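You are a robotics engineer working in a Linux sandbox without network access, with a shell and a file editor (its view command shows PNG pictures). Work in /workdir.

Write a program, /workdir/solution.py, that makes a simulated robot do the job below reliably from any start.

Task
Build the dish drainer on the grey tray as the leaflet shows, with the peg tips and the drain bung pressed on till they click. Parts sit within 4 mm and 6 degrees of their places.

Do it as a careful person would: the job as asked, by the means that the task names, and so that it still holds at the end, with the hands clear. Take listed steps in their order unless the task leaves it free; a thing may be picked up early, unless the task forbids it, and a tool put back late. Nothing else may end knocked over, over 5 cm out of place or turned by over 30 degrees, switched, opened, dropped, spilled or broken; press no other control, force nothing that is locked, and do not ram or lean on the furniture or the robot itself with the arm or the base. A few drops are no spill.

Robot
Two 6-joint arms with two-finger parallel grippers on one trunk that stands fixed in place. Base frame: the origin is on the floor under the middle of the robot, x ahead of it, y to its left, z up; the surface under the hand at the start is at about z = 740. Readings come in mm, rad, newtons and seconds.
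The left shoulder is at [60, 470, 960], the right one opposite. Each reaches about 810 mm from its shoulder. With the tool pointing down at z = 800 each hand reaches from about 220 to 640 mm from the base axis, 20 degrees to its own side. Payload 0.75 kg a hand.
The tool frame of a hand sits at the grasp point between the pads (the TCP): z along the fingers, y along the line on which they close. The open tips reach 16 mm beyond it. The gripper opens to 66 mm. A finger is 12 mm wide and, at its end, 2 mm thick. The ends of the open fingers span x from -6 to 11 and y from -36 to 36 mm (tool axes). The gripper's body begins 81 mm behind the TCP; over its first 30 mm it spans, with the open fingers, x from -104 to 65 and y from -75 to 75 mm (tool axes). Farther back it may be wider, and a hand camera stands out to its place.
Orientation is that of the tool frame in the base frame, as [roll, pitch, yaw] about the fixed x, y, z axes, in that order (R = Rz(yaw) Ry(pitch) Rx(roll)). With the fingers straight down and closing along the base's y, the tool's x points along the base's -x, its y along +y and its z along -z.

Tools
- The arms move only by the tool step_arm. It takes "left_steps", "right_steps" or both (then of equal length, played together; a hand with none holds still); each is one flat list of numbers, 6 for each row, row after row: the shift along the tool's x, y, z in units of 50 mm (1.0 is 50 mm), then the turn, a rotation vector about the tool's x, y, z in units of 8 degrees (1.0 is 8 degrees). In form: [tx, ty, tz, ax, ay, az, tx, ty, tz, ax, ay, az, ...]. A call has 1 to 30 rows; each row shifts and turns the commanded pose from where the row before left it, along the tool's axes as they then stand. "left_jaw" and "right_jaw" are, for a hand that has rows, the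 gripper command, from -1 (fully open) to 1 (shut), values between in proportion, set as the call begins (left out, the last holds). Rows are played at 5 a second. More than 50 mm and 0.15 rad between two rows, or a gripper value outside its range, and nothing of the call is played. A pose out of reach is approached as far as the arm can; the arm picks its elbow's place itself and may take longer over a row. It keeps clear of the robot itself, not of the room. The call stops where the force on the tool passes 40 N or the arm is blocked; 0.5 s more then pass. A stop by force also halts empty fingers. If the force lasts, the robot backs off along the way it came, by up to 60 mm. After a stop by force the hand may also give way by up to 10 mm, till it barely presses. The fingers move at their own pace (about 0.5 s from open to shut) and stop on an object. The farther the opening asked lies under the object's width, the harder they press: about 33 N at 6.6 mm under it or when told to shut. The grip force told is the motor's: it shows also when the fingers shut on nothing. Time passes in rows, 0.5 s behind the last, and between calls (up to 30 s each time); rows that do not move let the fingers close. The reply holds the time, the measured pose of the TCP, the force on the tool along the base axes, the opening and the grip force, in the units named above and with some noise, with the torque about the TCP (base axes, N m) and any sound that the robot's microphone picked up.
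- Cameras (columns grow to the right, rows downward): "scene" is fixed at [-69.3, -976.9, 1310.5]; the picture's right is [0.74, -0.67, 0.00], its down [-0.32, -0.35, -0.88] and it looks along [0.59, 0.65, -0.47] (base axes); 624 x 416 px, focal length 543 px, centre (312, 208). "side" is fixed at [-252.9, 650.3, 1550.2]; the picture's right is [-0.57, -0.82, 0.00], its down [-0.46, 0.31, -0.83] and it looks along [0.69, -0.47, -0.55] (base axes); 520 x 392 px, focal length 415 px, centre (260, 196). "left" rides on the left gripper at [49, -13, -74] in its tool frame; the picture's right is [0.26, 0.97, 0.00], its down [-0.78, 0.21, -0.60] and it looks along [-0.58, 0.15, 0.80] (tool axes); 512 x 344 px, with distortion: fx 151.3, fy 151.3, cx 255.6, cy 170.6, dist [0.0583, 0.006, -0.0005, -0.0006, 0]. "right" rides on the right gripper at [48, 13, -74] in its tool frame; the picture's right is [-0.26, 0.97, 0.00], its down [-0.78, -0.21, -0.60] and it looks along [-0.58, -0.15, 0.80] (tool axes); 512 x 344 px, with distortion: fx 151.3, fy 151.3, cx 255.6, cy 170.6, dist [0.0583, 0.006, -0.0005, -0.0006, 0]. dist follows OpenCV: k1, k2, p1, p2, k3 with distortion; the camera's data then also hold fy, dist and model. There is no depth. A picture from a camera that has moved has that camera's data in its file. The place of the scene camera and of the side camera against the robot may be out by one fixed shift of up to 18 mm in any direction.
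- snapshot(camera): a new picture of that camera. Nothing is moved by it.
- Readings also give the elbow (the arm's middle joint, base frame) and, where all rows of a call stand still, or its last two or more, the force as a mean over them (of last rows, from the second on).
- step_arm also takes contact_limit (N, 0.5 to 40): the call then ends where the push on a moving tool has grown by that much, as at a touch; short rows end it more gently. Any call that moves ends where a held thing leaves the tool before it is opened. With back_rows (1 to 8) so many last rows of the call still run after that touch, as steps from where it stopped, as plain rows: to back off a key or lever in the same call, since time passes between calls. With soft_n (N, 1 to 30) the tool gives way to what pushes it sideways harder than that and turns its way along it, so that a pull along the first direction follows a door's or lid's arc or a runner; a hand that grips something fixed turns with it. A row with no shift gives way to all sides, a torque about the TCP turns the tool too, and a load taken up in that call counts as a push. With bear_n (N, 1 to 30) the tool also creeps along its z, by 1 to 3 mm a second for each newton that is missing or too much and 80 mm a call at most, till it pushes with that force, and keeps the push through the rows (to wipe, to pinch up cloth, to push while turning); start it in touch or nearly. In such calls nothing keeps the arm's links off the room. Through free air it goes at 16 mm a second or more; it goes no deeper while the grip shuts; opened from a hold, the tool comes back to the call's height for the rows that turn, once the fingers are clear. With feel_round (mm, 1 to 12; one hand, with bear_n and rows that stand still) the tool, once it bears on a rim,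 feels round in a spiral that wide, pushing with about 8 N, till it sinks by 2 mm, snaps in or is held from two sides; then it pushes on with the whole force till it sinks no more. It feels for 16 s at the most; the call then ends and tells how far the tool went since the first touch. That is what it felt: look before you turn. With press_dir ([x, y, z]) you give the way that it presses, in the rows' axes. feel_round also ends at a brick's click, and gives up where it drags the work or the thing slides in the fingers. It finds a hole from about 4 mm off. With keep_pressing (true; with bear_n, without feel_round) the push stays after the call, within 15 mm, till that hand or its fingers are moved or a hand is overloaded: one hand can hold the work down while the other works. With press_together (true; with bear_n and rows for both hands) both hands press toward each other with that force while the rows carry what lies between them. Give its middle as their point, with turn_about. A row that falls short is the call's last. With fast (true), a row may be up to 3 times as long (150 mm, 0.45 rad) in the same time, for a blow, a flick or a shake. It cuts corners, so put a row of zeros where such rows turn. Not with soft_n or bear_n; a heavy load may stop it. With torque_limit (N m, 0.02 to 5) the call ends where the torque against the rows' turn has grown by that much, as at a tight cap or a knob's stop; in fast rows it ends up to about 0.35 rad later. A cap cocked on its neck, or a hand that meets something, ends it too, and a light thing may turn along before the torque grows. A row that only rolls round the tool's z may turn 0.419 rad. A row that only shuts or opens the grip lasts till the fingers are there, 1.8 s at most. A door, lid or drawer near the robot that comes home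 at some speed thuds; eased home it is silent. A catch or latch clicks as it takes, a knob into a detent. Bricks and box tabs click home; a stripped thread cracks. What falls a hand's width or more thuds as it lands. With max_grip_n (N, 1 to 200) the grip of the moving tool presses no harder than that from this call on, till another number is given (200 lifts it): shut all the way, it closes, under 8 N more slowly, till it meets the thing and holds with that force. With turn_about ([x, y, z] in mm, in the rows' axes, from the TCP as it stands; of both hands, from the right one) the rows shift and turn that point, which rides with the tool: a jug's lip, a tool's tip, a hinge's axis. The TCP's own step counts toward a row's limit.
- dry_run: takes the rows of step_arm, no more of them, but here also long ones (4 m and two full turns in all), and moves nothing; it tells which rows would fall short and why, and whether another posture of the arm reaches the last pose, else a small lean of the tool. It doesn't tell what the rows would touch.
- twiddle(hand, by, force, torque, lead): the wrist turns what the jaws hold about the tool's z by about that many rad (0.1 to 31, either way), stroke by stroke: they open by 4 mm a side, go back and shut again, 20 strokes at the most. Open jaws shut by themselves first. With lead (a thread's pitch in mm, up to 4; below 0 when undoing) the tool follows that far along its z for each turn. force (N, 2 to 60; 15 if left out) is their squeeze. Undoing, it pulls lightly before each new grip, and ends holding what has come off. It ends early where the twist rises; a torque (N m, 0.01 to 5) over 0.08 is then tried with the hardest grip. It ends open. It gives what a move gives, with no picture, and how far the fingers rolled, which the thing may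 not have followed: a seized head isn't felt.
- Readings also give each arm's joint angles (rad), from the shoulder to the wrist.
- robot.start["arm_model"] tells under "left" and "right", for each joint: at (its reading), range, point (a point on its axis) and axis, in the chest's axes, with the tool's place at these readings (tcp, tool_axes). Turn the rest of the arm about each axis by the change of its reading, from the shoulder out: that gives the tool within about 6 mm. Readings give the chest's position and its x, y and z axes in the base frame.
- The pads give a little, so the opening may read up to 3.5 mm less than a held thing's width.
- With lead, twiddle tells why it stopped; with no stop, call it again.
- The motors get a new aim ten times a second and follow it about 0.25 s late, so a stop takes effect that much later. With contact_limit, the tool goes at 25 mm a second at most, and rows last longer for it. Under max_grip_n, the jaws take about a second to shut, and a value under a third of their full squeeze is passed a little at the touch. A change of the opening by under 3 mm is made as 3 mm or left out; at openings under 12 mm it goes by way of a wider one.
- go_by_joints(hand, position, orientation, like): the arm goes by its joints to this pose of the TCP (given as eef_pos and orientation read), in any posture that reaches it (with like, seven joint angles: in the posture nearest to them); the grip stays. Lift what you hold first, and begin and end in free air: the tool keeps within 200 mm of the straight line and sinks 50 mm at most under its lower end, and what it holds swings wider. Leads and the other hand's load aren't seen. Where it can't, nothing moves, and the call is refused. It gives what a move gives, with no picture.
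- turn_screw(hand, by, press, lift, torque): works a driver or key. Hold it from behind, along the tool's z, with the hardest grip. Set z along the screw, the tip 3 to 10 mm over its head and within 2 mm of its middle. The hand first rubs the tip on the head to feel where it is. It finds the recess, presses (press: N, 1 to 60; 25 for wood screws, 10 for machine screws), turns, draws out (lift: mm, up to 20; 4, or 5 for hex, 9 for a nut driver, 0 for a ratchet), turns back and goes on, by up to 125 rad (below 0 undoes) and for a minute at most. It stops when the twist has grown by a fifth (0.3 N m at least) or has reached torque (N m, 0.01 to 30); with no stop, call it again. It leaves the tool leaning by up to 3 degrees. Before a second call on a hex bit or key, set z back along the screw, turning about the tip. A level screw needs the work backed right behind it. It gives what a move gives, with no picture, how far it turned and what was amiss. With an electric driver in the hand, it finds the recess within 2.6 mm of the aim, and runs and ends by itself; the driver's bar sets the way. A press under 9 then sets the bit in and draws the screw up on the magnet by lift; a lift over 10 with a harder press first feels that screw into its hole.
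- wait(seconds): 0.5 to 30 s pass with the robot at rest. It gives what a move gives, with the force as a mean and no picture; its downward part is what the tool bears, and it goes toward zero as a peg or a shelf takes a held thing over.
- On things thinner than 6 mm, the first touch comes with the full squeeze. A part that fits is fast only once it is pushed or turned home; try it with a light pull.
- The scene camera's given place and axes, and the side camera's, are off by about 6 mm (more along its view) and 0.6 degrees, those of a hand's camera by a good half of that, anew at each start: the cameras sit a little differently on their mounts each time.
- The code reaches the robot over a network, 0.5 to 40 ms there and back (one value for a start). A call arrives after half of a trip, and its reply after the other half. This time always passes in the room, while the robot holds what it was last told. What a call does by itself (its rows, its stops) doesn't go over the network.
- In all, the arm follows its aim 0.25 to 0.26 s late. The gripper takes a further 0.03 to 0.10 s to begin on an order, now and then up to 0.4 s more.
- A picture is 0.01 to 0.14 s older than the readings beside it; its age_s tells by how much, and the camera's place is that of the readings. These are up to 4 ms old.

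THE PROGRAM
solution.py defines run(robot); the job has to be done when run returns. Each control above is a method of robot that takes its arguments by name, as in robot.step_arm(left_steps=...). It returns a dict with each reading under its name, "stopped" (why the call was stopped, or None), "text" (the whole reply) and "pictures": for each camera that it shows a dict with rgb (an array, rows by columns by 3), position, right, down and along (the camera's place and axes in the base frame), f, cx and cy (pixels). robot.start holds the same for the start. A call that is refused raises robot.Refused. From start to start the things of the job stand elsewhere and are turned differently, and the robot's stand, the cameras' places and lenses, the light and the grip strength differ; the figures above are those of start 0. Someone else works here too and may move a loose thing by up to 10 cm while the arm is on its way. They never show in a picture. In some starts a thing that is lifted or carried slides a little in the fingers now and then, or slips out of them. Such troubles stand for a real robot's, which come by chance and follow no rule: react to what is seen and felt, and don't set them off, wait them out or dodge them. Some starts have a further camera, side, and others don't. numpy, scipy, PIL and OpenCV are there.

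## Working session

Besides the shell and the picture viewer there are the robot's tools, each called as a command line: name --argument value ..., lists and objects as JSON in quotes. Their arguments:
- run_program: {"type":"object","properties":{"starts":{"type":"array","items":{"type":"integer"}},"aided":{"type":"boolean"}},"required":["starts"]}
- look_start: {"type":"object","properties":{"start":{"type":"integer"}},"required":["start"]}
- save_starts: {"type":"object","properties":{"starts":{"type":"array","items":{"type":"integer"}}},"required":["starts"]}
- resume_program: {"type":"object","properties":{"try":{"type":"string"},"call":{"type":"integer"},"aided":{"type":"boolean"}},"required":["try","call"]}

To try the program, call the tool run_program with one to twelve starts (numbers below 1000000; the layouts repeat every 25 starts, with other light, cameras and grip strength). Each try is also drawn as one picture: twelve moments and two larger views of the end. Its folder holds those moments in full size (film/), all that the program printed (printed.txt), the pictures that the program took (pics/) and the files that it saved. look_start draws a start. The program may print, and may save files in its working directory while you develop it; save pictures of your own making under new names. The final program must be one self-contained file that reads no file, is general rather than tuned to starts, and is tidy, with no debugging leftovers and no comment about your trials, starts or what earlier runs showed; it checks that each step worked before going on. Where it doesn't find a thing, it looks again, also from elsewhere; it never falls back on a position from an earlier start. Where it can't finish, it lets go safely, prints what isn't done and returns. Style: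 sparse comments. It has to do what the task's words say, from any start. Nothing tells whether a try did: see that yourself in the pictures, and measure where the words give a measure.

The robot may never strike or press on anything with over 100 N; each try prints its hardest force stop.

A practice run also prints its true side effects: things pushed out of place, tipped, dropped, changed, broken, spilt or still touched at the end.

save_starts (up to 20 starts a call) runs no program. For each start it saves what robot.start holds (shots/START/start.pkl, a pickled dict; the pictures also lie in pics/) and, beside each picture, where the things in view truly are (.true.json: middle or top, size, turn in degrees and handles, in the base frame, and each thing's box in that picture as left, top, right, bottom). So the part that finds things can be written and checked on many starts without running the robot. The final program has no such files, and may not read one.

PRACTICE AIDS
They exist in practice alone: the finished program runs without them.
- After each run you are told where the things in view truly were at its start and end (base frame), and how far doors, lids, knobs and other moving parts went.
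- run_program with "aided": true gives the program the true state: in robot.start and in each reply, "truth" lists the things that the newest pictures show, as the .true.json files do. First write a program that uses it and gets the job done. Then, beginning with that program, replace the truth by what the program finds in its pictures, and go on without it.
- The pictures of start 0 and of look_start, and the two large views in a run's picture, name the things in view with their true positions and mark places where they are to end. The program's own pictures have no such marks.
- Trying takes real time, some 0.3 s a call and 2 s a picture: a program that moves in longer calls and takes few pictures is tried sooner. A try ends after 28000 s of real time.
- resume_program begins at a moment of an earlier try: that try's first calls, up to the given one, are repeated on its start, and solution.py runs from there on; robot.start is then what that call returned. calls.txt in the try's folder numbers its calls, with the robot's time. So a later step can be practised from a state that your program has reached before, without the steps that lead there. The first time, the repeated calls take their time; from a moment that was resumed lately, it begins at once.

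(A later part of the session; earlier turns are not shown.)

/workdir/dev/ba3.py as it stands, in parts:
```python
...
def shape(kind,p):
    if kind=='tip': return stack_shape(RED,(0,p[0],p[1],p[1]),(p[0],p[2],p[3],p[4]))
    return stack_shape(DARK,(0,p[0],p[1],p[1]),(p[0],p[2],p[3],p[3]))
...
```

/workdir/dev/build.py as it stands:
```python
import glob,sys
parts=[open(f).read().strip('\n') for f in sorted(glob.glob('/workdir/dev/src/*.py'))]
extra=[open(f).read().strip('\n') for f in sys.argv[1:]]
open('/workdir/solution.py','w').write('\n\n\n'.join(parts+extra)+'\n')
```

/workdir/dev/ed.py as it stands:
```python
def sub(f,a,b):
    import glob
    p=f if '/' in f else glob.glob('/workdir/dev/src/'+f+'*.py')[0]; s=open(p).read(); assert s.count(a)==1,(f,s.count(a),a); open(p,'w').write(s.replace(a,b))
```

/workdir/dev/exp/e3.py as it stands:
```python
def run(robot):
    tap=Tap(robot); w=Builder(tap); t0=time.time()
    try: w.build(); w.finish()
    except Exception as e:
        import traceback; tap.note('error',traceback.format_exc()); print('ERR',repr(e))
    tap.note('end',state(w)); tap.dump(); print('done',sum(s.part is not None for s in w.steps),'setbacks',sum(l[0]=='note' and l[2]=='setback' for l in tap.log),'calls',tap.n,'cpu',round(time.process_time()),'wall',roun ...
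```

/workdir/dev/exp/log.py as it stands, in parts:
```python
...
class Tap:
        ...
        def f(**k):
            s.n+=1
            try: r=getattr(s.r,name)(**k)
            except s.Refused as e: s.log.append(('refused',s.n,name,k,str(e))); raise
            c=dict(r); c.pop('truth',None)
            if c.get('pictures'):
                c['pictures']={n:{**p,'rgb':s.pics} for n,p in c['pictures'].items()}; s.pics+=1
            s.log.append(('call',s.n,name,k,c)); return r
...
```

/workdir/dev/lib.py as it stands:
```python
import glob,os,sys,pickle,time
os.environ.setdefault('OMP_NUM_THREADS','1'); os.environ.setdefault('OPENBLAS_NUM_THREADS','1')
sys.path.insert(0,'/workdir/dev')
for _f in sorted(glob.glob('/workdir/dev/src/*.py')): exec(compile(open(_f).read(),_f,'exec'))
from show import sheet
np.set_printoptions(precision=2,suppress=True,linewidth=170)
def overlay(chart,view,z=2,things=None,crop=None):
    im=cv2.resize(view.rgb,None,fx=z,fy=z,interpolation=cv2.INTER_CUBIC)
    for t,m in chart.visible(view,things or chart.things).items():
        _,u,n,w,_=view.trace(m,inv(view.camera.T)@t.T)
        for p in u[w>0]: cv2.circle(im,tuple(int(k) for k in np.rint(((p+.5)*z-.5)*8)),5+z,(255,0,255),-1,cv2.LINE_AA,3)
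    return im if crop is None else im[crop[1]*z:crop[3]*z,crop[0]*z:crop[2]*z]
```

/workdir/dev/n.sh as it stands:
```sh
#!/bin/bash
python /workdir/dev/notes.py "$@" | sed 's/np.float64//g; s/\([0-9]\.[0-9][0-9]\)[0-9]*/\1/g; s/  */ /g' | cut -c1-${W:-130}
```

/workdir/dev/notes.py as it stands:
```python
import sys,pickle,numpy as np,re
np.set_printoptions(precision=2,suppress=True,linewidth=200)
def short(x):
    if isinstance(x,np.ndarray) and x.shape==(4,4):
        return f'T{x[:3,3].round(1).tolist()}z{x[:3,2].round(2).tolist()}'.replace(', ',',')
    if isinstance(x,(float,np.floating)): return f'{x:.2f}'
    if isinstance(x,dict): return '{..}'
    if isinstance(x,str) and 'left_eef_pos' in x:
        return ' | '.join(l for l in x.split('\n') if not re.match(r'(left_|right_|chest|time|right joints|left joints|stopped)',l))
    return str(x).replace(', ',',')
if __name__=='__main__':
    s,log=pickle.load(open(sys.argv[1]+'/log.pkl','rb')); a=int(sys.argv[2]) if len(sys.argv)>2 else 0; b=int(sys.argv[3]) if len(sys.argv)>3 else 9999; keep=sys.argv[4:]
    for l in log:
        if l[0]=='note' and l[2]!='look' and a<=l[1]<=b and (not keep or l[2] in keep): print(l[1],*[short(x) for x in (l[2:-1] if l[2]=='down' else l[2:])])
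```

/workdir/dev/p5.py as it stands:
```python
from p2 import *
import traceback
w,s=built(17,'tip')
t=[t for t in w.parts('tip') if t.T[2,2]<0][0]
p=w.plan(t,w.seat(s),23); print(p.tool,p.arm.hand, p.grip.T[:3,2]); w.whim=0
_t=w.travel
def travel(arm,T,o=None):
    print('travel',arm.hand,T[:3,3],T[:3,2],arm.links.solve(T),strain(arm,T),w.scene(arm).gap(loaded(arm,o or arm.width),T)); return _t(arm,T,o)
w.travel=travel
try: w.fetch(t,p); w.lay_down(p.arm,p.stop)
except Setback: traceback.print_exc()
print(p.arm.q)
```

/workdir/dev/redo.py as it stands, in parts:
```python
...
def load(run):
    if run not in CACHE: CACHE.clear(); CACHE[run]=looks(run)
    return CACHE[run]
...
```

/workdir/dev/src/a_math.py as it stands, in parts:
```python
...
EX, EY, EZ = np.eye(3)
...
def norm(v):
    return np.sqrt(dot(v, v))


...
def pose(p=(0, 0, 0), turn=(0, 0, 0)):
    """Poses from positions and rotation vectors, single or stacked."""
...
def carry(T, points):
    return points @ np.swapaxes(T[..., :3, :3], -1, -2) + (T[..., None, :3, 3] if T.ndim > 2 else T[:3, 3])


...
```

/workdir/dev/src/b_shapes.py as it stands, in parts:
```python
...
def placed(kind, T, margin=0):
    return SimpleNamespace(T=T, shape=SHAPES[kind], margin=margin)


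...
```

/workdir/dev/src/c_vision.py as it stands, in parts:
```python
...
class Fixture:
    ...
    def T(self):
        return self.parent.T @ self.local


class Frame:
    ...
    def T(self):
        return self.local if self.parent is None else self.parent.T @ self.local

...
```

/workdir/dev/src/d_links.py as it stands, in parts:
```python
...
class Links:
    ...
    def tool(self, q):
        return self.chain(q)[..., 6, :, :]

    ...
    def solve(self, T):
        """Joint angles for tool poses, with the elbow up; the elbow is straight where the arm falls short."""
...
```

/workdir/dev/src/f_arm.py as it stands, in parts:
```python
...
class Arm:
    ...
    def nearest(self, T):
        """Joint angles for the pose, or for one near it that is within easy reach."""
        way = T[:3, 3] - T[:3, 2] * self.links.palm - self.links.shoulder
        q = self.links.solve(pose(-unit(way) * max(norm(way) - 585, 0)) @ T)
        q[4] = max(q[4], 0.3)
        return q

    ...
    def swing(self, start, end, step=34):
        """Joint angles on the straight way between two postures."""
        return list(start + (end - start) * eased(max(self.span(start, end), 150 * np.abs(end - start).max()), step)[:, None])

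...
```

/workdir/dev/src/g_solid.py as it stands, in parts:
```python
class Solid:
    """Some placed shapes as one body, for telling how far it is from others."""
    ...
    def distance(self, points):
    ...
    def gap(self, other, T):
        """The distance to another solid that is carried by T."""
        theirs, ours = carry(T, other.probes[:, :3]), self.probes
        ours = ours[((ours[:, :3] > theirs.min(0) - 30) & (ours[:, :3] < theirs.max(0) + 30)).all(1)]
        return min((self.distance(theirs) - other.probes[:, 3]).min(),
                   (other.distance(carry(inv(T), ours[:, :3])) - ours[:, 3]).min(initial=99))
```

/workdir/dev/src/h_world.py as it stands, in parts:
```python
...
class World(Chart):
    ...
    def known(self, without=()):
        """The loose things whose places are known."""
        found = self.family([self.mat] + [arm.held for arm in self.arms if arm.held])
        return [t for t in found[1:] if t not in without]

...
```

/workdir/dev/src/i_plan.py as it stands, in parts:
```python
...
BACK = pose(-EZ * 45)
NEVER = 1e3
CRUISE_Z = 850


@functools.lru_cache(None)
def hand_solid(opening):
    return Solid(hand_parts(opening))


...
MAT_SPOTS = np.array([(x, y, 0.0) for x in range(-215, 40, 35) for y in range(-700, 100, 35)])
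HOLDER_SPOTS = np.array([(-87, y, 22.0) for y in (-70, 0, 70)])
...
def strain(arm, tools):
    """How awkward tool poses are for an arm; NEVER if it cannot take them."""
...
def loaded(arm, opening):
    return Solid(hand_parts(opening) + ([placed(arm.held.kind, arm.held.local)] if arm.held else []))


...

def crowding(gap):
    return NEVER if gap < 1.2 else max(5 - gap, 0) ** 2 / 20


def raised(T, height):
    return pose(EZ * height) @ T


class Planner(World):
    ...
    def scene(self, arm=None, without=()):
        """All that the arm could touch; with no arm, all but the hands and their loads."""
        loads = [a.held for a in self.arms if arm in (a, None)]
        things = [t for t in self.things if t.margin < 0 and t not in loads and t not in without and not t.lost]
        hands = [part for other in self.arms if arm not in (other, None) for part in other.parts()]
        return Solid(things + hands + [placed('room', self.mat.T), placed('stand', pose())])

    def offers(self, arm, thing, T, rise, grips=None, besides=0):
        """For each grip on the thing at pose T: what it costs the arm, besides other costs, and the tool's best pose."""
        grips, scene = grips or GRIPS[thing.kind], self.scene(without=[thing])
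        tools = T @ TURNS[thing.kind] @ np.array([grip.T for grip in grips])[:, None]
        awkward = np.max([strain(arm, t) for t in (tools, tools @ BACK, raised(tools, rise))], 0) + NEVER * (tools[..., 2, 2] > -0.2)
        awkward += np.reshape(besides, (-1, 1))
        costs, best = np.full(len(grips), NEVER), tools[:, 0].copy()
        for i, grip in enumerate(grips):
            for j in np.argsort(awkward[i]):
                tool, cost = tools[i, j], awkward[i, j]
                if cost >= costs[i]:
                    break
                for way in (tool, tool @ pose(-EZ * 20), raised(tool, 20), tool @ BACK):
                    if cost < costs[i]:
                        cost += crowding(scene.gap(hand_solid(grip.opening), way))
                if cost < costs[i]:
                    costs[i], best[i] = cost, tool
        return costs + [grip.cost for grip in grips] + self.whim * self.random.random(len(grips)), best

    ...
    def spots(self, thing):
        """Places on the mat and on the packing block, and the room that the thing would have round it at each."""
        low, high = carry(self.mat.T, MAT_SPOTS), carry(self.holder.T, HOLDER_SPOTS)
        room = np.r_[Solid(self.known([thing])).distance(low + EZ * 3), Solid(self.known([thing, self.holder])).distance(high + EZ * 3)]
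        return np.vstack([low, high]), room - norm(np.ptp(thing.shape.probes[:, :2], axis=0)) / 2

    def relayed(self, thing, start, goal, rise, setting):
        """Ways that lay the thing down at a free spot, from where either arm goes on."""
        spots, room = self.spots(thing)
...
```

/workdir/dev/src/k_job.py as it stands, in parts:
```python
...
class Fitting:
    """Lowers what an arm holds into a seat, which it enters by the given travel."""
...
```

```bash
cd /workdir/dev; cat >> p5.py <<'EOF'
arm=p.arm; f=Fitting(w,arm,lambda:p.stop,0); T=f.tool(12); body=loaded(arm,arm.width)
for name,X in (('goal',T),('above',arm.links.tool(arm.nearest(raised(T,55)))),('now',arm.T)):
    print(name,X[:3,3],strain(arm,X),norm(arm.T[:3,3]-X[:3,3]),sorted((round(float(Solid([o]).gap(body,X)),1),getattr(o,'kind','room')) for o in w.known([t])+[placed('room',w.mat.T),placed('stand',pose())])[:3])
for up, back in ((50, 0), (40, 50), (100, 0), (90, 70), (160, 30), (140, 120), (230, 100)):
  for X in (arm.T,T):
    via = arm.links.tool(arm.nearest(raised(X, up) @ pose(-EZ * back))); print(up,back,strain(arm,via),arm.links.solve(via),[round(float(w.scene(arm).gap(body,arm.links.tool(q))),1) for q in arm.swing(arm.links.solve(X),arm.links.solve(via),15)])
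EOF
timeout 500 python p5.py 2>/dev/null | tail -18
```

```text
[ 0.78  0.59  1.94  1.26  0.78 -2.26]
goal [ 374.35 -514.5   779.72] 0.0772500396163413 455.78080486049697 [(4.7, 'strainer'), (12.3, 'room'), (27.5, 'bung')]
above [ 374.35 -514.5   834.72] 0.07456869403633287 458.0002320939143 [(4.7, 'strainer'), (66.6, 'bung'), (67.3, 'room')]
now [278.29 -69.05 788.78] 0.36247986352405703 0.0 [(16.9, 'hoop'), (20.0, 'tray'), (25.6, 'hoop')]
50 0 0.3059829604491773 [ 0.78  0.46  1.94  1.15  0.82 -2.09] [19.1, 24.2, 31.6, 32.8, 35.2, 36.2]
50 0 0.07466733407580972 [-0.56  0.4   2.1   0.77  1.17  0.62] [4.4, 4.0, 3.8, 4.0, 4.4, 4.7]
40 50 0.2848399975271251 [ 0.69  0.38  1.97  1.07  0.9  -2.07] [18.7, 21.7, 25.5, 29.7, 30.4, 31.6, 32.9, 33.4]
40 50 0.06485407880234237 [-0.64  0.37  2.03  0.69  1.28  0.65] [4.1, 3.1, 2.1, 1.7, 5.4, 14.7, 19.0, 23.3]
100 0 0.2560732626082539 [ 0.78  0.35  1.91  1.04  0.89 -1.93] [19.7, 24.1, 30.4, 32.8, 40.0, 44.9, 49.0, 57.4, 57.2]
100 0 0.07501531614462068 [-0.56  0.27  2.08  0.73  1.28  0.73] [4.1, 2.9, 1.7, 1.0, 1.0, 4.9, 15.1, 20.9, 24.4]
90 70 0.23276862709029875 [ 0.65  0.23  1.93  0.94  1.02 -1.9 ] [18.9, 21.8, 28.0, 27.1, 28.7, 33.5, 37.5, 42.7, 53.0, 56.2, 68.9, 76.9, 80.3]
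90 70 0.06522904117170104 [-0.67  0.25  1.95  0.65  1.46  0.76] [3.7, 1.9, -0.4, -2.3, -0.2, 9.2, 22.0, 28.8, 33.6, 46.6, 59.9, 68.8, 73.3]
160 30 0.1986424463807204 [ 0.72  0.19  1.84  0.89  1.06 -1.72] [19.1, 23.0, 27.8, 28.7, 34.5, 37.9, 38.4, 45.5, 53.1, 65.5, 71.8, 79.5, 90.6, 99.0, 99.0, 99.0]
160 30 0.07620928266966062 [-0.61  0.13  1.95  0.67  1.51  0.88] [3.5, 1.3, -1.7, -4.2, -2.7, 5.7, 15.1, 27.6, 42.8, 56.9, 71.3, 85.9, 99.0, 99.0, 99.0]
140 120 0.18891833400692185 [ 0.56  0.09  1.81  0.83  1.25 -1.73] [18.8, 21.2, 24.8, 24.8, 27.4, 31.8, 33.3, 39.6, 48.9, 57.3, 64.4, 69.7, 75.6, 83.2, 93.8, 99.0, 99.0, 99.0, 99.0, 99.0]
140 120 0.07843917572530856 [-0.75  0.18  1.73  0.61  1.73  0.88] [3.1, -0.0, -4.4, -8.1, -0.8, 10.2, 20.4, 33.4, 39.1, 44.7, 57.8, 71.1, 81.2, 94.7, 99.0, 99.0, 99.0, 99.0, 99.0]
230 100 0.1544742506974489 [ 0.6   0.05  1.61  0.79  1.4  -1.52] [18.8, 22.7, 23.6, 25.1, 30.1, 28.1, 32.0, 38.4, 50.6, 54.3, 65.0, 70.7, 76.7, 83.0, 92.8, 99.0, 99.0, 99.0, 99.0, 99.0, 99.0, 99.0, 99.0, 99.0, 99.0, 99.0]
230 100 0.42762316946984785 [-0.72  0.09  1.58  0.66  1.9   1.05] [2.8, -1.1, -6.6, -11.6, -4.7, 6.5, 17.9, 23.5, 30.4, 42.8, 56.6, 70.6, 84.8, 99.0, 99.0, 99.0, 99.0, 99.0, 99.0, 99.0, 99.0, 99.0, 99.0, 99.0]
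```

```bash
cd /workdir/dev; cat > /tmp/e.py <<'EOF'
import sys; sys.path.insert(0,'/workdir/dev')
from ed import sub
sub('i_', '''def crowding(gap):
    return NEVER if gap < 1.2 else max(5 - gap, 0) ** 2 / 20
''', '''def crowding(gap, wanted=5, most=NEVER):
    return most if gap < 1.2 else 1.25 * max(1 - gap / wanted, 0) ** 2
''')
sub('i_', '''                for way in (tool, tool @ pose(-EZ * 20), raised(tool, 20), tool @ BACK):
                    if cost < costs[i]:
                        cost += crowding(scene.gap(hand_solid(grip.opening), way))
''', '''                for way, wanted, most in WAYS:
                    if cost < costs[i]:
                        cost += crowding(scene.gap(hand_solid(grip.opening), way[0] @ tool @ way[1]), wanted, most)
''')
sub('i_', '''CRUISE_Z = 850
''', '''CRUISE_Z = 850
WAYS = [(pose([EZ * up, -EZ * back]), wanted, most) for up, back, wanted, most in (
    (0, 0, 5, NEVER), (0, 20, 7, NEVER), (20, 0, 10, NEVER), (0, 45, 12, NEVER), (60, 0, 18, 4), (50, 45, 18, 4))]
''')
sub('i_', '''        """Places on the mat and on the packing block, and the room that the thing would have round it at each."""
        low, high = carry(self.mat.T, MAT_SPOTS), carry(self.holder.T, HOLDER_SPOTS)
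        room = np.r_[Solid(self.known([thing])).distance(low + EZ * 3), Solid(self.known([thing, self.holder])).distance(high + EZ * 3)]
        return np.vstack([low, high]), room - norm(np.ptp(thing.shape.probes[:, :2], axis=0)) / 2
''', '''        """Places on the mat and on the packing block, and the room that the thing would have round it at each."""
        low, high = carry(self.mat.T, MAT_SPOTS), carry(self.holder.T, HOLDER_SPOTS)
        others = Solid(self.known([thing]))
        room = np.r_[others.distance(low + EZ * 3), Solid(self.known([thing, self.holder])).distance(high + EZ * 3)]
        spots = np.vstack([low, high])
        return spots, np.minimum(room, 0.7 * others.distance(spots + EZ * 75)) - norm(np.ptp(thing.shape.probes[:, :2], axis=0)) / 2
''')
EOF
python /tmp/e.py; timeout 550 python fake.py 17 18 & timeout 550 python fake.py 1 23 10; wait
```

```text
17 hr:R0 hr:R0 pr:R0 h:R4 h:R4 h:R6 h:L>7 h:R2 h:L>7 h:R2 h:L>7 h:R2 p:R0 p:R1 p:R2 t:R_19 t:R4 t:R5 t:R8 b:R4 c:R2 s:R0 pending 0 calls 452 rows 1935 43s
1 hr:R0 hr:R0 pr:R1 h:R4 h:L>6 h:R2 h:L>6 h:R2 h:L>6 h:R2 h:L>6 h:R2 h:L6 p:R1 p:R3 p:L2 t:R5 t:L9 t:L4 b:R6 c:R0 s:R0 pending 0 calls 449 rows 2028 45s
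18 hr:R0 hr:R0 pr:R0 h:R3 h:R4 h:R5 h:L>7 h:R2 h:L>7 h:R2 h:L>7 h:R3 p:R0 p:R1 p:R2 t:R4 t:R7 t:R5 b:R4 c:R0 s:R0 pending 0 calls 431 rows 1825 46s
23 hr:R2 hr:R3 pr:R0 h:L>7 h:R2 h:L>7 h:R2 h:L>7 h:R2 h:L>7 h:R2 h:L>7 h:R2 h:L>7 h:R2 p:L2 p:L>6 p:R1 p:L>6 p:R1 t:R3 t:L_8 t:L_10 t:R4 t:R5 b:R9 c:R2 s:R1 pending 0 calls 525 rows 2624 60s
10 hr:R0 hr:R>10 hr:L>4 hr:R1 pr:R0 h:R4 h:R4 h:R5 h:L>7 h:R2 h:L>7 h:R2 h:L>7 h:R2 p:R0 p:R1 p:R2 t:R2 t:R4 t:R5 b:R4 c:R1 s:R0 pending 0 calls 451 rows 1968 47s
```

```bash
cd /workdir; grep -q setNumThreads dev/exp/log.py || sed -i '1a cv2.setNumThreads(1)' dev/exp/log.py; python dev/build.py dev/exp/log.py dev/exp/e3.py
```

```text
(no output)
```

run_program --starts '[51,54,60,62,67,68,71,73]'

```text
start 51: the program ran to its end; ended at 2765 s after 2293 calls; force stops 0; side effects: drainer hoop0 on the floor; drainer base is still touched; picture: runs/012_start51/film.png
truly, at the start (base frame, mm): drainer tray middle [476.0, -207.0, 761.0], turned -10.0 degrees; hoop rail middle [474.0, -383.0, 761.0], turned 2.0 degrees; hoop rail middle [476.0, -438.0, 761.0], turned 2.0 degrees; peg rail middle [478.0, -496.0, 762.0], turned 2.0 degrees; plate hoop middle [536.0, 220.0, 800.0], turned -88.0 degrees; plate hoop middle [538.0, 186.0, 800.0], turned -88.0 degrees; plate hoop middle [539.0, 152.0, 800.0], turned -88.0 degrees; plate hoop middle [540.0, 118.0, 800.0], turned -88.0 degrees; plate hoop middle [542.0, 84.0, 800.0], turned -88.0 degrees; plate hoop middle [543.0, 51.0, 800.0], turned -88.0 degrees; glass peg middle [411.0, 195.0, 813.0], turned -88.0 degrees; glass peg middle [414.0, 131.0, 813.0], turned -88.0 degrees; glass peg middle [416.0, 66.0, 813.0], turned -88.0 degrees; cutlery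 cup middle [642.0, -564.0, 786.0], turned 158.0 degrees; lift out strainer middle [326.0, -565.0, 795.0], turned -159.0 degrees; peg tip middle [345.0, 232.0, 759.0], turned -129.0 degrees
truly, at the end (base frame, mm): drainer tray middle [316.0, -130.0, 807.0], turned -22.0 degrees; hoop rail middle [259.0, -188.0, 827.0], turned -22.0 degrees; hoop rail middle [293.0, -99.0, 819.0], turned -22.0 degrees; peg rail middle [353.0, -47.0, 813.0], turned 154.0 degrees; plate hoop middle [550.0, -30.0, 3.0], turned -168.0 degrees; plate hoop middle [315.0, -131.0, 820.0], turned 137.0 degrees; plate hoop middle [314.0, -139.0, 823.0], turned -76.0 degrees; plate hoop middle [329.0, -124.0, 816.0], turned 166.0 degrees; plate hoop middle [325.0, -160.0, 825.0], turned -1.0 degrees; plate hoop middle [364.0, -175.0, 836.0], turned -22.0 degrees; glass peg middle [415.0, 191.0, 813.0], turned -90.0 degrees; glass peg middle [416.0, 126.0, 813.0], turned -87.0 degrees; glass peg middle [418.0, 61.0, 813.0], turned -89.0 degrees; cutlery cup middle [642.0, -564.0, 786.0], turned 158.0 degrees; lift out strainer middle [326.0, -565.0, 795.0], turned -159.0 degrees; peg tip middle [345.0, 232.0, 759.0], turned -129.0 degrees
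done 8 setbacks 14 calls 2293 cpu 470 wall 5405

start 54: the program ran to its end; ended at 2674 s after 2208 calls; force stops 0; side effects: drainer bung on the floor; picture: runs/012_start54/film.png
truly, at the start (base frame, mm): drainer tray middle [464.0, -211.0, 761.0], turned -90.0 degrees; hoop rail middle [463.0, -416.0, 761.0], turned 0.0 degrees; hoop rail middle [462.0, -472.0, 761.0], turned 0.0 degrees; peg rail middle [462.0, -530.0, 762.0], turned 0.0 degrees; plate hoop middle [554.0, 183.0, 800.0], turned -90.0 degrees; plate hoop middle [553.0, 149.0, 800.0], turned -90.0 degrees; plate hoop middle [553.0, 115.0, 800.0], turned -90.0 degrees; plate hoop middle [553.0, 81.0, 800.0], turned -90.0 degrees; plate hoop middle [553.0, 47.0, 800.0], turned -90.0 degrees; plate hoop middle [552.0, 13.0, 800.0], turned -90.0 degrees; glass peg middle [427.0, 164.0, 813.0], turned -90.0 degrees; glass peg middle [427.0, 99.0, 813.0], turned -90.0 degrees; glass peg middle [426.0, 34.0, 813.0], turned -90.0 degrees; cutlery cup middle [617.0, -625.0, 786.0], turned -20.0 degrees; lift out strainer middle [307.0, -351.0, 795.0], turned -18.0 degrees; peg tip middle [315.0, 198.0, 759.0], turned -172.0 degrees
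truly, at the end (base frame, mm): drainer tray middle [462.0, -204.0, 761.0], turned -91.0 degrees; hoop rail middle [386.0, -167.0, 766.0], turned 89.0 degrees; hoop rail middle [482.0, -168.0, 766.0], turned 89.0 degrees; peg rail middle [542.0, -205.0, 767.0], turned 89.0 degrees; plate hoop middle [433.0, -252.0, 801.0], turned -90.0 degrees; plate hoop middle [434.0, -218.0, 801.0], turned 89.0 degrees; plate hoop middle [434.0, -184.0, 801.0], turned 89.0 degrees; plate hoop middle [435.0, -150.0, 801.0], turned 89.0 degrees; plate hoop middle [436.0, -114.0, 801.0], turned -91.0 degrees; plate hoop middle [436.0, -83.0, 801.0], turned -91.0 degrees; glass peg middle [541.0, -291.0, 814.0], turned -60.0 degrees; glass peg middle [542.0, -205.0, 814.0], turned -76.0 degrees; glass peg middle [543.0, -120.0, 814.0], turned -32.0 degrees; cutlery cup middle [617.0, -624.0, 786.0], turned -20.0 degrees; lift out strainer middle [307.0, -351.0, 795.0], turned -18.0 degrees; peg tip middle [541.0, -291.0, 870.0], turned 16.0 degrees
done 15 setbacks 23 calls 2208 cpu 454 wall 3834

start 60: the program ran to its end; ended at 1979 s after 881 calls; force stops 0; side effects: none; picture: runs/012_start60/film.png
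truly, at the start (base frame, mm): drainer tray middle [477.0, -266.0, 761.0], turned -90.0 degrees; hoop rail middle [276.0, -279.0, 751.0], turned 87.0 degrees; hoop rail middle [504.0, -535.0, 761.0], turned 177.0 degrees; peg rail middle [478.0, -585.0, 762.0], turned 0.0 degrees; plate hoop middle [561.0, 130.0, 800.0], turned -90.0 degrees; plate hoop middle [561.0, 96.0, 800.0], turned -90.0 degrees; plate hoop middle [562.0, 62.0, 800.0], turned -90.0 degrees; plate hoop middle [562.0, 28.0, 800.0], turned -90.0 degrees; plate hoop middle [562.0, -6.0, 800.0], turned -90.0 degrees; plate hoop middle [562.0, -40.0, 800.0], turned -90.0 degrees; glass peg middle [435.0, 109.0, 813.0], turned -90.0 degrees; glass peg middle [436.0, 44.0, 813.0], turned -90.0 degrees; glass peg middle [436.0, -21.0, 813.0], turned -90.0 degrees; cutlery cup middle [640.0, -666.0, 786.0], turned -71.0 degrees; lift out strainer middle [410.0, -662.0, 795.0], turned -3.0 degrees; peg tip middle [317.0, -71.0, 759.0], turned 167.0 degrees
truly, at the end (base frame, mm): drainer tray middle [469.0, -266.0, 761.0], turned -89.0 degrees; hoop rail middle [276.0, -279.0, 751.0], turned 87.0 degrees; hoop rail middle [344.0, 51.0, 761.0], turned 98.0 degrees; peg rail middle [478.0, -585.0, 762.0], turned 0.0 degrees; plate hoop middle [561.0, 130.0, 800.0], turned -90.0 degrees; plate hoop middle [561.0, 96.0, 800.0], turned -90.0 degrees; plate hoop middle [562.0, 62.0, 800.0], turned -90.0 degrees; plate hoop middle [562.0, 28.0, 800.0], turned -90.0 degrees; plate hoop middle [562.0, -6.0, 800.0], turned -90.0 degrees; plate hoop middle [562.0, -40.0, 800.0], turned -90.0 degrees; glass peg middle [435.0, 109.0, 813.0], turned -90.0 degrees; glass peg middle [436.0, 44.0, 813.0],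 turned -90.0 degrees; glass peg middle [436.0, -21.0, 813.0], turned -90.0 degrees; cutlery cup middle [640.0, -666.0, 786.0], turned -71.0 degrees; lift out strainer middle [410.0, -662.0, 795.0], turned -3.0 degrees; peg tip middle [317.0, -71.0, 759.0], turned 167.0 degrees
done 1 setbacks 10 calls 881 cpu 635 wall 2389

start 62: the program ran to its end; ended at 3678 s after 1743 calls; force stops 0; side effects: drainer insert on the floor; drainer back is still touched; picture: runs/012_start62/film.png
truly, at the start (base frame, mm): drainer tray middle [417.0, -267.0, 761.0], turned -90.0 degrees; hoop rail middle [417.0, -472.0, 761.0], turned 0.0 degrees; hoop rail middle [417.0, -528.0, 761.0], turned 0.0 degrees; peg rail middle [417.0, -586.0, 762.0], turned 0.0 degrees; plate hoop middle [503.0, 128.0, 800.0], turned -90.0 degrees; plate hoop middle [503.0, 94.0, 800.0], turned -90.0 degrees; plate hoop middle [503.0, 60.0, 800.0], turned -90.0 degrees; plate hoop middle [503.0, 26.0, 800.0], turned -90.0 degrees; plate hoop middle [503.0, -8.0, 800.0], turned -90.0 degrees; plate hoop middle [503.0, -42.0, 800.0], turned -90.0 degrees; glass peg middle [377.0, 108.0, 813.0], turned -90.0 degrees; glass peg middle [377.0, 43.0, 813.0], turned -90.0 degrees; glass peg middle [377.0, -22.0, 813.0], turned -90.0 degrees; cutlery cup middle [517.0, -662.0, 786.0], turned -90.0 degrees; lift out strainer middle [269.0, -357.0, 795.0], turned 2.0 degrees; peg tip middle [265.0, -69.0, 759.0], turned -53.0 degrees
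truly, at the end (base frame, mm): drainer tray middle [281.0, -99.0, 768.0], turned 154.0 degrees; hoop rail middle [344.0, -47.0, 785.0], turned -26.0 degrees; hoop rail middle [303.0, -132.0, 775.0], turned 154.0 degrees; peg rail middle [245.0, -172.0, 767.0], turned -26.0 degrees; plate hoop middle [242.0, -493.0, 750.0], turned -180.0 degrees; plate hoop middle [273.0, -68.0, 809.0], turned 154.0 degrees; plate hoop middle [304.0, -83.0, 812.0], turned 154.0 degrees; plate hoop middle [334.0, -98.0, 815.0], turned 154.0 degrees; plate hoop middle [370.0, -109.0, 832.0], turned -18.0 degrees; plate hoop middle [394.0, -127.0, 821.0], turned -26.0 degrees; glass peg middle [421.0, 119.0, 813.0], turned -84.0 degrees; glass peg middle [428.0, 54.0, 813.0], turned -84.0 degrees; glass peg middle [434.0, -10.0, 813.0], turned -71.0 degrees; cutlery cup middle [517.0, -662.0, 786.0], turned -90.0 degrees; lift out strainer middle [550.0, -281.0, 16.0], turned 33.0 degrees; peg tip middle [330.0, -14.0, 758.0], turned -39.0 degrees
done 8 setbacks 24 calls 1743 cpu 1138 wall 5232

start 67: the program ran to its end; ended at 1983 s after 1507 calls; force stops 0; side effects: none; picture: runs/012_start67/film.png
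truly, at the start (base frame, mm): drainer tray middle [474.0, -258.0, 761.0], turned -91.0 degrees; hoop rail middle [471.0, -463.0, 761.0], turned -1.0 degrees; hoop rail middle [470.0, -519.0, 761.0], turned -1.0 degrees; peg rail middle [453.0, -581.0, 762.0], turned -176.0 degrees; plate hoop middle [566.0, 135.0, 800.0], turned -91.0 degrees; plate hoop middle [566.0, 101.0, 800.0], turned -91.0 degrees; plate hoop middle [565.0, 67.0, 800.0], turned -91.0 degrees; plate hoop middle [565.0, 33.0, 800.0], turned -91.0 degrees; plate hoop middle [564.0, -1.0, 800.0], turned -91.0 degrees; plate hoop middle [564.0, -35.0, 800.0], turned -91.0 degrees; glass peg middle [440.0, 117.0, 813.0], turned -91.0 degrees; glass peg middle [439.0, 52.0, 813.0], turned -91.0 degrees; glass peg middle [438.0, -13.0, 813.0], turned -91.0 degrees; cutlery cup middle [655.0, -646.0, 781.0], turned 106.0 degrees; lift out strainer middle [398.0, -662.0, 795.0], turned -49.0 degrees; peg tip middle [274.0, -62.0, 749.0], turned 130.0 degrees
truly, at the end (base frame, mm): drainer tray middle [481.0, -262.0, 761.0], turned -92.0 degrees; hoop rail middle [501.0, -227.0, 766.0], turned 88.0 degrees; hoop rail middle [406.0, -224.0, 766.0], turned 88.0 degrees; peg rail middle [560.0, -265.0, 767.0], turned 88.0 degrees; plate hoop middle [450.0, -310.0, 801.0], turned 88.0 degrees; plate hoop middle [452.0, -274.0, 801.0], turned 88.0 degrees; plate hoop middle [453.0, -243.0, 801.0], turned 88.0 degrees; plate hoop middle [445.0, -221.0, 814.0], turned 65.0 degrees; plate hoop middle [455.0, -175.0, 801.0], turned -92.0 degrees; plate hoop middle [456.0, -143.0, 801.0], turned -92.0 degrees; glass peg middle [557.0, -350.0, 814.0], turned -61.0 degrees; glass peg middle [560.0,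 -265.0, 814.0], turned -76.0 degrees; glass peg middle [563.0, -179.0, 814.0], turned -103.0 degrees; cutlery cup middle [419.0, -377.0, 791.0], turned -136.0 degrees; lift out strainer middle [419.0, -376.0, 804.0], turned -7.0 degrees; peg tip middle [557.0, -350.0, 870.0], turned -136.0 degrees
done 17 setbacks 12 calls 1507 cpu 355 wall 2902

start 68: the program ran to its end; ended at 1750 s after 1120 calls; force stops 0; side effects: drainer hoop5 is still touched; picture: runs/012_start68/film.png
truly, at the start (base frame, mm): drainer tray middle [437.0, -250.0, 761.0], turned 89.0 degrees; hoop rail middle [470.0, -465.0, 761.0], turned 0.0 degrees; hoop rail middle [470.0, -521.0, 761.0], turned 0.0 degrees; peg rail middle [470.0, -579.0, 762.0], turned 0.0 degrees; plate hoop middle [556.0, 135.0, 800.0], turned -90.0 degrees; plate hoop middle [556.0, 101.0, 800.0], turned -90.0 degrees; plate hoop middle [556.0, 67.0, 800.0], turned -90.0 degrees; plate hoop middle [556.0, 33.0, 800.0], turned -90.0 degrees; plate hoop middle [556.0, -1.0, 800.0], turned -90.0 degrees; plate hoop middle [556.0, -35.0, 800.0], turned -90.0 degrees; glass peg middle [430.0, 115.0, 813.0], turned -90.0 degrees; glass peg middle [430.0, 50.0, 813.0], turned -90.0 degrees; glass peg middle [430.0, -15.0, 813.0], turned -90.0 degrees; cutlery cup middle [601.0, -659.0, 786.0], turned 77.0 degrees; lift out strainer middle [381.0, -640.0, 795.0], turned -154.0 degrees; peg tip middle [293.0, 89.0, 749.0], turned 90.0 degrees
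truly, at the end (base frame, mm): drainer tray middle [240.0, -107.0, 743.0], turned 136.0 degrees; hoop rail middle [251.0, -146.0, 752.0], turned 136.0 degrees; hoop rail middle [311.0, -74.0, 773.0], turned 136.0 degrees; peg rail middle [186.0, -166.0, 730.0], turned 136.0 degrees; plate hoop middle [300.0, -204.0, 794.0], turned 120.0 degrees; plate hoop middle [303.0, -143.0, 807.0], turned 136.0 degrees; plate hoop middle [279.0, -120.0, 799.0], turned 136.0 degrees; plate hoop middle [255.0, -97.0, 790.0], turned -44.0 degrees; plate hoop middle [232.0, -74.0, 782.0], turned -44.0 degrees; plate hoop middle [212.0, -54.0, 775.0], turned -42.0 degrees; glass peg middle [497.0, 249.0, 813.0], turned -105.0 degrees; glass peg middle [476.0, 187.0, 813.0], turned -104.0 degrees; glass peg middle [455.0, 126.0, 813.0], turned -109.0 degrees; cutlery cup middle [601.0, -659.0, 786.0], turned 77.0 degrees; lift out strainer middle [381.0, -640.0, 795.0], turned -154.0 degrees; peg tip middle [293.0, 89.0, 749.0], turned 90.0 degrees
done 8 setbacks 6 calls 1120 cpu 339 wall 3186

start 71: the program ran to its end; ended at 1215 s after 963 calls; force stops 0; side effects: none; picture: runs/012_start71/film.png
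truly, at the start (base frame, mm): drainer tray middle [473.0, -158.0, 761.0], turned -91.0 degrees; hoop rail middle [471.0, -363.0, 761.0], turned -1.0 degrees; hoop rail middle [293.0, -325.0, 751.0], turned -90.0 degrees; peg rail middle [469.0, -477.0, 762.0], turned -1.0 degrees; plate hoop middle [564.0, 235.0, 800.0], turned -91.0 degrees; plate hoop middle [564.0, 202.0, 800.0], turned -91.0 degrees; plate hoop middle [564.0, 168.0, 800.0], turned -91.0 degrees; plate hoop middle [563.0, 134.0, 800.0], turned -91.0 degrees; plate hoop middle [563.0, 100.0, 800.0], turned -91.0 degrees; plate hoop middle [562.0, 66.0, 800.0], turned -91.0 degrees; glass peg middle [438.0, 217.0, 813.0], turned -91.0 degrees; glass peg middle [437.0, 152.0, 813.0], turned -91.0 degrees; glass peg middle [437.0, 87.0, 813.0], turned -91.0 degrees; cutlery cup middle [653.0, -562.0, 782.0], turned -51.0 degrees; lift out strainer middle [312.0, -564.0, 795.0], turned -17.0 degrees; peg tip middle [328.0, 169.0, 759.0], turned 51.0 degrees
truly, at the end (base frame, mm): drainer tray middle [473.0, -158.0, 761.0], turned -91.0 degrees; hoop rail middle [494.0, -122.0, 766.0], turned -90.0 degrees; hoop rail middle [398.0, -121.0, 766.0], turned -90.0 degrees; peg rail middle [554.0, -158.0, 767.0], turned -91.0 degrees; plate hoop middle [419.0, -214.0, 769.0], turned 101.0 degrees; plate hoop middle [445.0, -170.0, 801.0], turned 89.0 degrees; plate hoop middle [445.0, -141.0, 801.0], turned 89.0 degrees; plate hoop middle [446.0, -104.0, 801.0], turned -90.0 degrees; plate hoop middle [446.0, -71.0, 801.0], turned -90.0 degrees; plate hoop middle [446.0, -35.0, 801.0], turned -90.0 degrees; glass peg middle [439.0, 217.0, 813.0], turned -91.0 degrees; glass peg middle [439.0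, 152.0, 813.0], turned -91.0 degrees; glass peg middle [438.0, 87.0, 813.0], turned -91.0 degrees; cutlery cup middle [654.0, -562.0, 782.0], turned -50.0 degrees; lift out strainer middle [312.0, -564.0, 795.0], turned -17.0 degrees; peg tip middle [328.0, 169.0, 759.0], turned 51.0 degrees
done 8 setbacks 9 calls 963 cpu 237 wall 1913

start 73: the program ran to its end; ended at 1975 s after 1234 calls; force stops 0; side effects: none; picture: runs/012_start73/film.png
truly, at the start (base frame, mm): drainer tray middle [513.0, -181.0, 761.0], turned 90.0 degrees; hoop rail middle [520.0, -365.0, 761.0], turned 0.0 degrees; hoop rail middle [520.0, -421.0, 761.0], turned 0.0 degrees; peg rail middle [520.0, -479.0, 762.0], turned 0.0 degrees; plate hoop middle [606.0, 235.0, 800.0], turned -90.0 degrees; plate hoop middle [606.0, 201.0, 800.0], turned -90.0 degrees; plate hoop middle [606.0, 167.0, 800.0], turned -90.0 degrees; plate hoop middle [606.0, 133.0, 800.0], turned -90.0 degrees; plate hoop middle [606.0, 99.0, 800.0], turned -90.0 degrees; plate hoop middle [606.0, 65.0, 800.0], turned -90.0 degrees; glass peg middle [480.0, 215.0, 813.0], turned -90.0 degrees; glass peg middle [480.0, 150.0, 813.0], turned -90.0 degrees; glass peg middle [480.0, 85.0, 813.0], turned -90.0 degrees; cutlery cup middle [620.0, -555.0, 786.0], turned -90.0 degrees; lift out strainer middle [419.0, -558.0, 795.0], turned 76.0 degrees; peg tip middle [412.0, 31.0, 759.0], turned -91.0 degrees
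truly, at the end (base frame, mm): drainer tray middle [513.0, -46.0, 773.0], turned 2.0 degrees; hoop rail middle [476.0, -28.0, 780.0], turned 2.0 degrees; hoop rail middle [479.0, -124.0, 770.0], turned -178.0 degrees; peg rail middle [510.0, 33.0, 788.0], turned 2.0 degrees; plate hoop middle [606.0, 235.0, 800.0], turned -90.0 degrees; plate hoop middle [606.0, 201.0, 800.0], turned -90.0 degrees; plate hoop middle [430.0, -103.0, 786.0], turned -87.0 degrees; plate hoop middle [527.0, -78.0, 810.0], turned 2.0 degrees; plate hoop middle [509.0, -57.0, 780.0], turned 126.0 degrees; plate hoop middle [562.0, -77.0, 810.0], turned 2.0 degrees; glass peg middle [480.0, 215.0, 813.0], turned -90.0 degrees; glass peg middle [480.0, 150.0, 813.0], turned -90.0 degrees; glass peg middle [480.0, 85.0, 813.0], turned -90.0 degrees; cutlery cup middle [620.0, -555.0, 786.0], turned -90.0 degrees; lift out strainer middle [419.0, -558.0, 795.0], turned 76.0 degrees; peg tip middle [412.0, 31.0, 759.0], turned -91.0 degrees
done 6 setbacks 6 calls 1234 cpu 437 wall 2691
```

```bash
cd /workdir; awk '{print $2}' /tmp/mon.txt | sort -n | tail -1; awk 'NR%12==0' /tmp/mon.txt | tr '\n' ';'; echo; for s in 51 54 60 62 67 68 71 73; do echo "== $s"; W=100 dev/n.sh runs/012_start$s 0 9999 plan setback rechecked | awk '{ if($2=="plan") printf "%s:%s ", $1, substr($3,1,1) ($4=="rail"?"r":""); else print }' | head -14; echo; done
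```

```text
== 51
55:hr 88:hr 116:pr 120 setback the peg rail is not where it was
128:pr 241:h 273:h 301:h 406 setback the hoop did not go in
410:h 548 setback the hoop did not go in
552:h 606 rechecked hoop [ 0.03 -0.1 0.03] 0.52 2
606:h 634:h 776 setback the hoop did not go in
780:h 878 rechecked hoop [ 0.03 0.03 -0. ] 0.25 2
884:h 894 setback the grip missed the hoop
908:h 933:h 944 setback the grip missed the hoop
950:h 965:h 1109 setback the hoop did not go in
1113:h 1223:h 1251:h 1380 setback the hoop did not go in
1384:h 1455:h 1481:h 1608 setback the hoop did not go in
1612:h 1728:h 1804 setback the hoop is held badly
1808:h 1822:h 1921 rechecked hoop [ 0.01 -0.03 0.01] 0.40 2
1927:h 1943 setback the holder is not where it was

== 54
57:hr 85:hr 115:pr 145:h 176:h 207:h 233:h 352 setback the hoop did not go in
356:h 478 setback the hoop did not go in
482:h 606 setback the hoop did not go in
610:h 751 setback the hoop did not go in
755:h 892 setback the hoop did not go in
896:h 1042 setback the hoop did not go in
1046:h 1061:h 1075:h 1094:h 1120:h 1142:h 1169:h 1187:h 1214:h 1356 setback the hoop did not go in
1360:h 1406 setback the hoop slipped out
1414 setback no hoop can be brought there
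1426 setback no hoop can be brought there
1438:h 1583 setback the hoop did not go in
1587:h 1713:p 1753:p 1802:p 1838:t 1871:t 1901:t 1917 setback the holder is not where it was
1936 setback no tip can be brought there
1948:t 1980:b 1991 setback the grip missed the bung

== 60
148:hr 246 setback no hoop rail can be brought there
312 setback no hoop rail can be brought there
378 setback no hoop rail can be brought there
444 setback no hoop rail can be brought there
506 setback no hoop rail can be brought there
572 setback no hoop rail can be brought there
637 setback no hoop rail can be brought there
703 setback no hoop rail can be brought there
769:hr 773 setback the hoop rail is not where it was
785:hr 818:hr 832:hr 846:hr 860:hr 863 setback the tray is not where it was

== 62
148:hr 150 setback the hoop rail is not where it was
162:hr 164 setback the hoop rail is not where it was
176:hr 178 setback the hoop rail is not where it was
190:hr 192 setback the hoop rail is not where it was
204:hr 206 setback the hoop rail is not where it was
218:hr 272 setback no hoop rail can be brought there
337 setback no hoop rail can be brought there
402 setback no hoop rail can be brought there
467 setback no hoop rail can be brought there
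479:hr 481 setback the hoop rail is not where it was
546 setback no hoop rail can be brought there
611 setback no hoop rail can be brought there
674 setback no hoop rail can be brought there
741:hr 743 setback the hoop rail is not where it was

== 67
63:hr 67 setback the hoop rail is not where it was
75:hr 107:hr 135:pr 167:h 201:h 233:h 262:h 392 setback the hoop did not go in
396:h 525 setback the hoop did not go in
529:h 646:h 675:h 697:h 723:h 832 rechecked hoop [ 0.06 0.04 -0.03] 0.48 2
842:h 903 rechecked hoop [0.02 0.11 0.04] 0.50 2
913:h 942:h 973:p 1005:p 1037:p 1070:t 1103:t 1118 setback the tray is not where it was
1127:t 1141:t 1177:t 1208:b 1218 setback the bung slipped out
1230:b 1272:c 1332:s 1375 rechecked hoop [-0.06 -0.02 -0. ] 0.24 2
1379 rechecked hoop [0.04 0.04 0.01] 0.46 2
1403 setback no hoop can be brought there
1415 setback no hoop can be brought there
1423 setback no hoop can be brought there
1437:h 1449 setback the grip missed the hoop
1466 setback no hoop can be brought there

== 68
55:hr 87:hr 115:pr 147:h 178:h 212:h 240:h 268:h 324:h 352:h 453 setback the hoop did not go in
457:h 517 rechecked hoop [0.06 0.01 0.04] 0.47 2
523:h 551:h 678:h 689 setback no clear way
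700 setback no hoop can be brought there
712:h 724 setback the hoop slipped out
909 setback no hoop can be brought there
1035 setback no hoop can be brought there

== 71
59:hr 94:hr 123:pr 151:h 182:h 210:h 240:h 267:h 291 rechecked hoop [ 0. -0.01 0.04] 0.55 2
291:h 317:h 337:h 367:h 539 setback the hoop did not go in
543:h 695 setback the hoop did not go in
699:h 841 setback the hoop did not go in
845:h 864 rechecked hoop [-0.04 -0. 0.01] 0.20 2
874 setback no hoop can be brought there
886 setback no hoop can be brought there
898 setback no hoop can be brought there
914 setback no hoop can be brought there
922 setback no hoop can be brought there
942 setback no hoop can be brought there

== 73
57:hr 89:hr 117:pr 147:h 176:h 234:h 261:h 392 setback the hoop did not go in
396:h 471 rechecked hoop [-0.05 0. 0. ] 0.20 2
481:h 507:h 515 setback the hoop is not where it was
529:h 546:h 672 setback the hoop did not go in
676:h 753 rechecked hoop [0.07 0.03 0.01] 0.20 2
763:h 792:h 844 setback the hoop is not where it was
858:h 898:h 910 setback the hoop slipped out
1003:h 1006 setback the hoop is not where it was
awk: fatal: cannot open file `/tmp/mon.txt' for reading: No such file or directory
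awk: fatal: cannot open file `/tmp/mon.txt' for reading: No such file or directory
```

```bash
cd /workdir; dev/n.sh runs/012_start54 207 300 | cut -c1-110 | head -70
```

```text
207 released hoop [-0.12 0.1 -0.02] 1.04 97.21 False
207 plan hoop {..}
233 plan hoop {..}
249 near [0. 0.] [ 0.26 0.5 26.04] 1.01
250 down 19.50 [ 1.59 5.61 26.02] [-1. 2.2 13.4]
261 near [0. 0.] [ 0.25 0.94 25.54] 0.92
262 down 19.50 [ 1.45 4.72 25.45] [-1.9 1.2 13. ]
273 near [0.54 0.84] [ 0.01 1.7 24.34] 0.86
274 down 19.50 [ 0.76 3.21 24.2 ] [-0.6 -0.5 13.3]
285 near [-0.84 0.54] [-1.34 -0.07 24.44] 0.88
286 down 19.50 [-0.2 2.42 24.57] [-2.5 -0.9 12.9]
293 near [-0.54 -0.84] [-0.26 -0.55 25.19] 0.90
294 down 19.50 [ 0.43 1.33 25.06] [-3.2 0.4 13.8]
```

```bash
cd /workdir; cat > dev/h1.py <<'EOF'
import sys; sys.path.insert(0,'/workdir/dev')
from ov import *
for run in sys.argv[1:]:
    s,log=pickle.load(open(run+'/log.pkl','rb')); print(run); cur=None; n=0
    for l in log:
        if l[0]!='note': continue
        if l[2]=='plan' and l[3]=='hoop' and 'passing' not in l[4] and 'stop' not in l[4]:
            g=l[4]['grip']['T']; cur=[l[1],l[4]['arm'][0],'grip',carry(g,EZ*l[4]['grip']['depth']).round(0),'z',g[:3,2].round(2),'y',g[:3,1].round(2),'blind',round(l[4]['grip']['blind'],1)]; near=0; q=[]
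        if l[2]=='near' and cur: near+=1; q.append(l[5])
        if l[2] in('released','setback') and cur:
            print(*cur,'tries',near,'q',np.round(q[:3],2),l[2]); cur=None; n+=1
            if l[2]=='setback': break
EOF
python dev/h1.py runs/012_start{51,54,67,68,71,73} runs/011_start28 | sed 's/  */ /g'
```

```text
runs/012_start51
241 r grip [-41. 0. 81.] z [ 0.46 0.33 -0.82] y [-0.24 0.94 0.24] blind 0.0 tries 1 q [1.15] released
301 r grip [17. -1. 89.] z [-0.71 0. -0.7 ] y [-0.01 1. 0.01] blind 0.0 tries 12 q [0.9 0.87 0.94] setback
runs/012_start54
145 l grip [-18. 0. 88.] z [ 0.5 -0.3 -0.81] y [ 0. 0.94 -0.34] blind 1.0 tries 1 q [1.17] released
176 r grip [ 0. 0. 88.] z [ 0.26 0.62 -0.74] y [0. 0.77 0.64] blind 0.0 tries 1 q [1.18] released
233 r grip [16. -0. 86.] z [-0.7 0.01 -0.72] y [0.01 1. 0.01] blind 0.0 tries 12 q [1.01 0.92 0.86] setback
runs/012_start67
167 r grip [ 0. 0. 88.] z [ 0.26 0.62 -0.74] y [0. 0.77 0.64] blind 0.0 tries 1 q [0.9] released
201 r grip [ 0. 0. 88.] z [ 0.26 0.62 -0.74] y [0. 0.77 0.64] blind 0.0 tries 1 q [0.99] released
262 r grip [42. 1. 79.] z [-0.46 0.27 -0.84] y [-0.25 -0.95 -0.17] blind 0.0 tries 12 q [1.08 1.08 1.06] setback
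runs/012_start68
147 r grip [ 0. 0. 88.] z [ 0.26 0.62 -0.74] y [0. 0.77 0.64] blind 0.0 tries 1 q [1.01] released
178 r grip [ 0. 0. 88.] z [ 0.26 0.62 -0.74] y [0. 0.77 0.64] blind 0.0 tries 1 q [1.] released
212 r grip [ 0. 0. 88.] z [ 0.26 0.62 -0.74] y [0. 0.77 0.64] blind 0.0 tries 1 q [1.03] released
268 r grip [42. 1. 80.] z [-0.67 0.33 -0.66] y [-0.25 -0.94 -0.22] blind 0.0 tries 6 q [1.2 1.15 1.16] released
352 r grip [40. 1. 79.] z [-0.67 0.34 -0.66] y [-0.25 -0.94 -0.23] blind 0.0 tries 12 q [1.16 1.2 1.18] setback
runs/012_start71
151 l grip [ 0. 0. 88.] z [ 0.26 -0.33 -0.91] y [ 0. 0.94 -0.34] blind 1.0 tries 1 q [1.12] released
182 l grip [ 0. 0. 88.] z [ 0.26 -0.33 -0.91] y [ 0. 0.94 -0.34] blind 1.0 tries 1 q [1.13] released
210 l grip [-18. 0. 88.] z [ 0.5 -0.3 -0.81] y [ 0. 0.94 -0.34] blind 1.0 tries 1 q [1.13] released
267 r grip [17. 0. 87.] z [-0.7 0.02 -0.71] y [0.01 1. 0.01] blind 0.0 tries 1 q [0.88] released
317 r grip [16. 0. 86.] z [-0.69 0.02 -0.72] y [0.01 1. 0.01] blind 0.0 tries 1 q [0.91] released
367 r grip [39. 0. 83.] z [-0.64 0.31 -0.71] y [-0.26 -0.95 -0.18] blind 0.0 tries 12 q [1.09 1.07 1.05] setback
runs/012_start73
176 r grip [17. 0. 87.] z [-0.71 -0. -0.7 ] y [ 0.01 1. -0.01] blind 0.0 tries 4 q [0.77 0.73 0.79] released
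261 r grip [38. 0. 82.] z [-0.64 0.3 -0.71] y [-0.25 -0.95 -0.18] blind 0.0 tries 12 q [1.02 0.81 0.94] setback
runs/011_start28
207 r grip [ 0. 0. 88.] z [ 0.26 0.33 -0.91] y [0. 0.94 0.34] blind 1.0 tries 1 q [1.05] released
243 r grip [ 0. 0. 88.] z [ 0.26 0.62 -0.74] y [0. 0.77 0.64] blind 0.0 tries 1 q [0.92] released
271 r grip [ 0. 0. 88.] z [ 0.26 0.62 -0.74] y [0. 0.77 0.64] blind 0.0 tries 1 q [0.95] released
327 r grip [42. 0. 79.] z [-0.68 0.31 -0.66] y [-0.25 -0.95 -0.19] blind 0.0 tries 1 q [0.91] released
377 r grip [41. 1. 77.] z [-0.68 0.32 -0.66] y [-0.25 -0.95 -0.2 ] blind 0.0 tries 1 q [0.89] released
446 r grip [42. 0. 79.] z [-0.66 0.32 -0.67] y [-0.25 -0.95 -0.21] blind 0.0 tries 1 q [1.05] released
```

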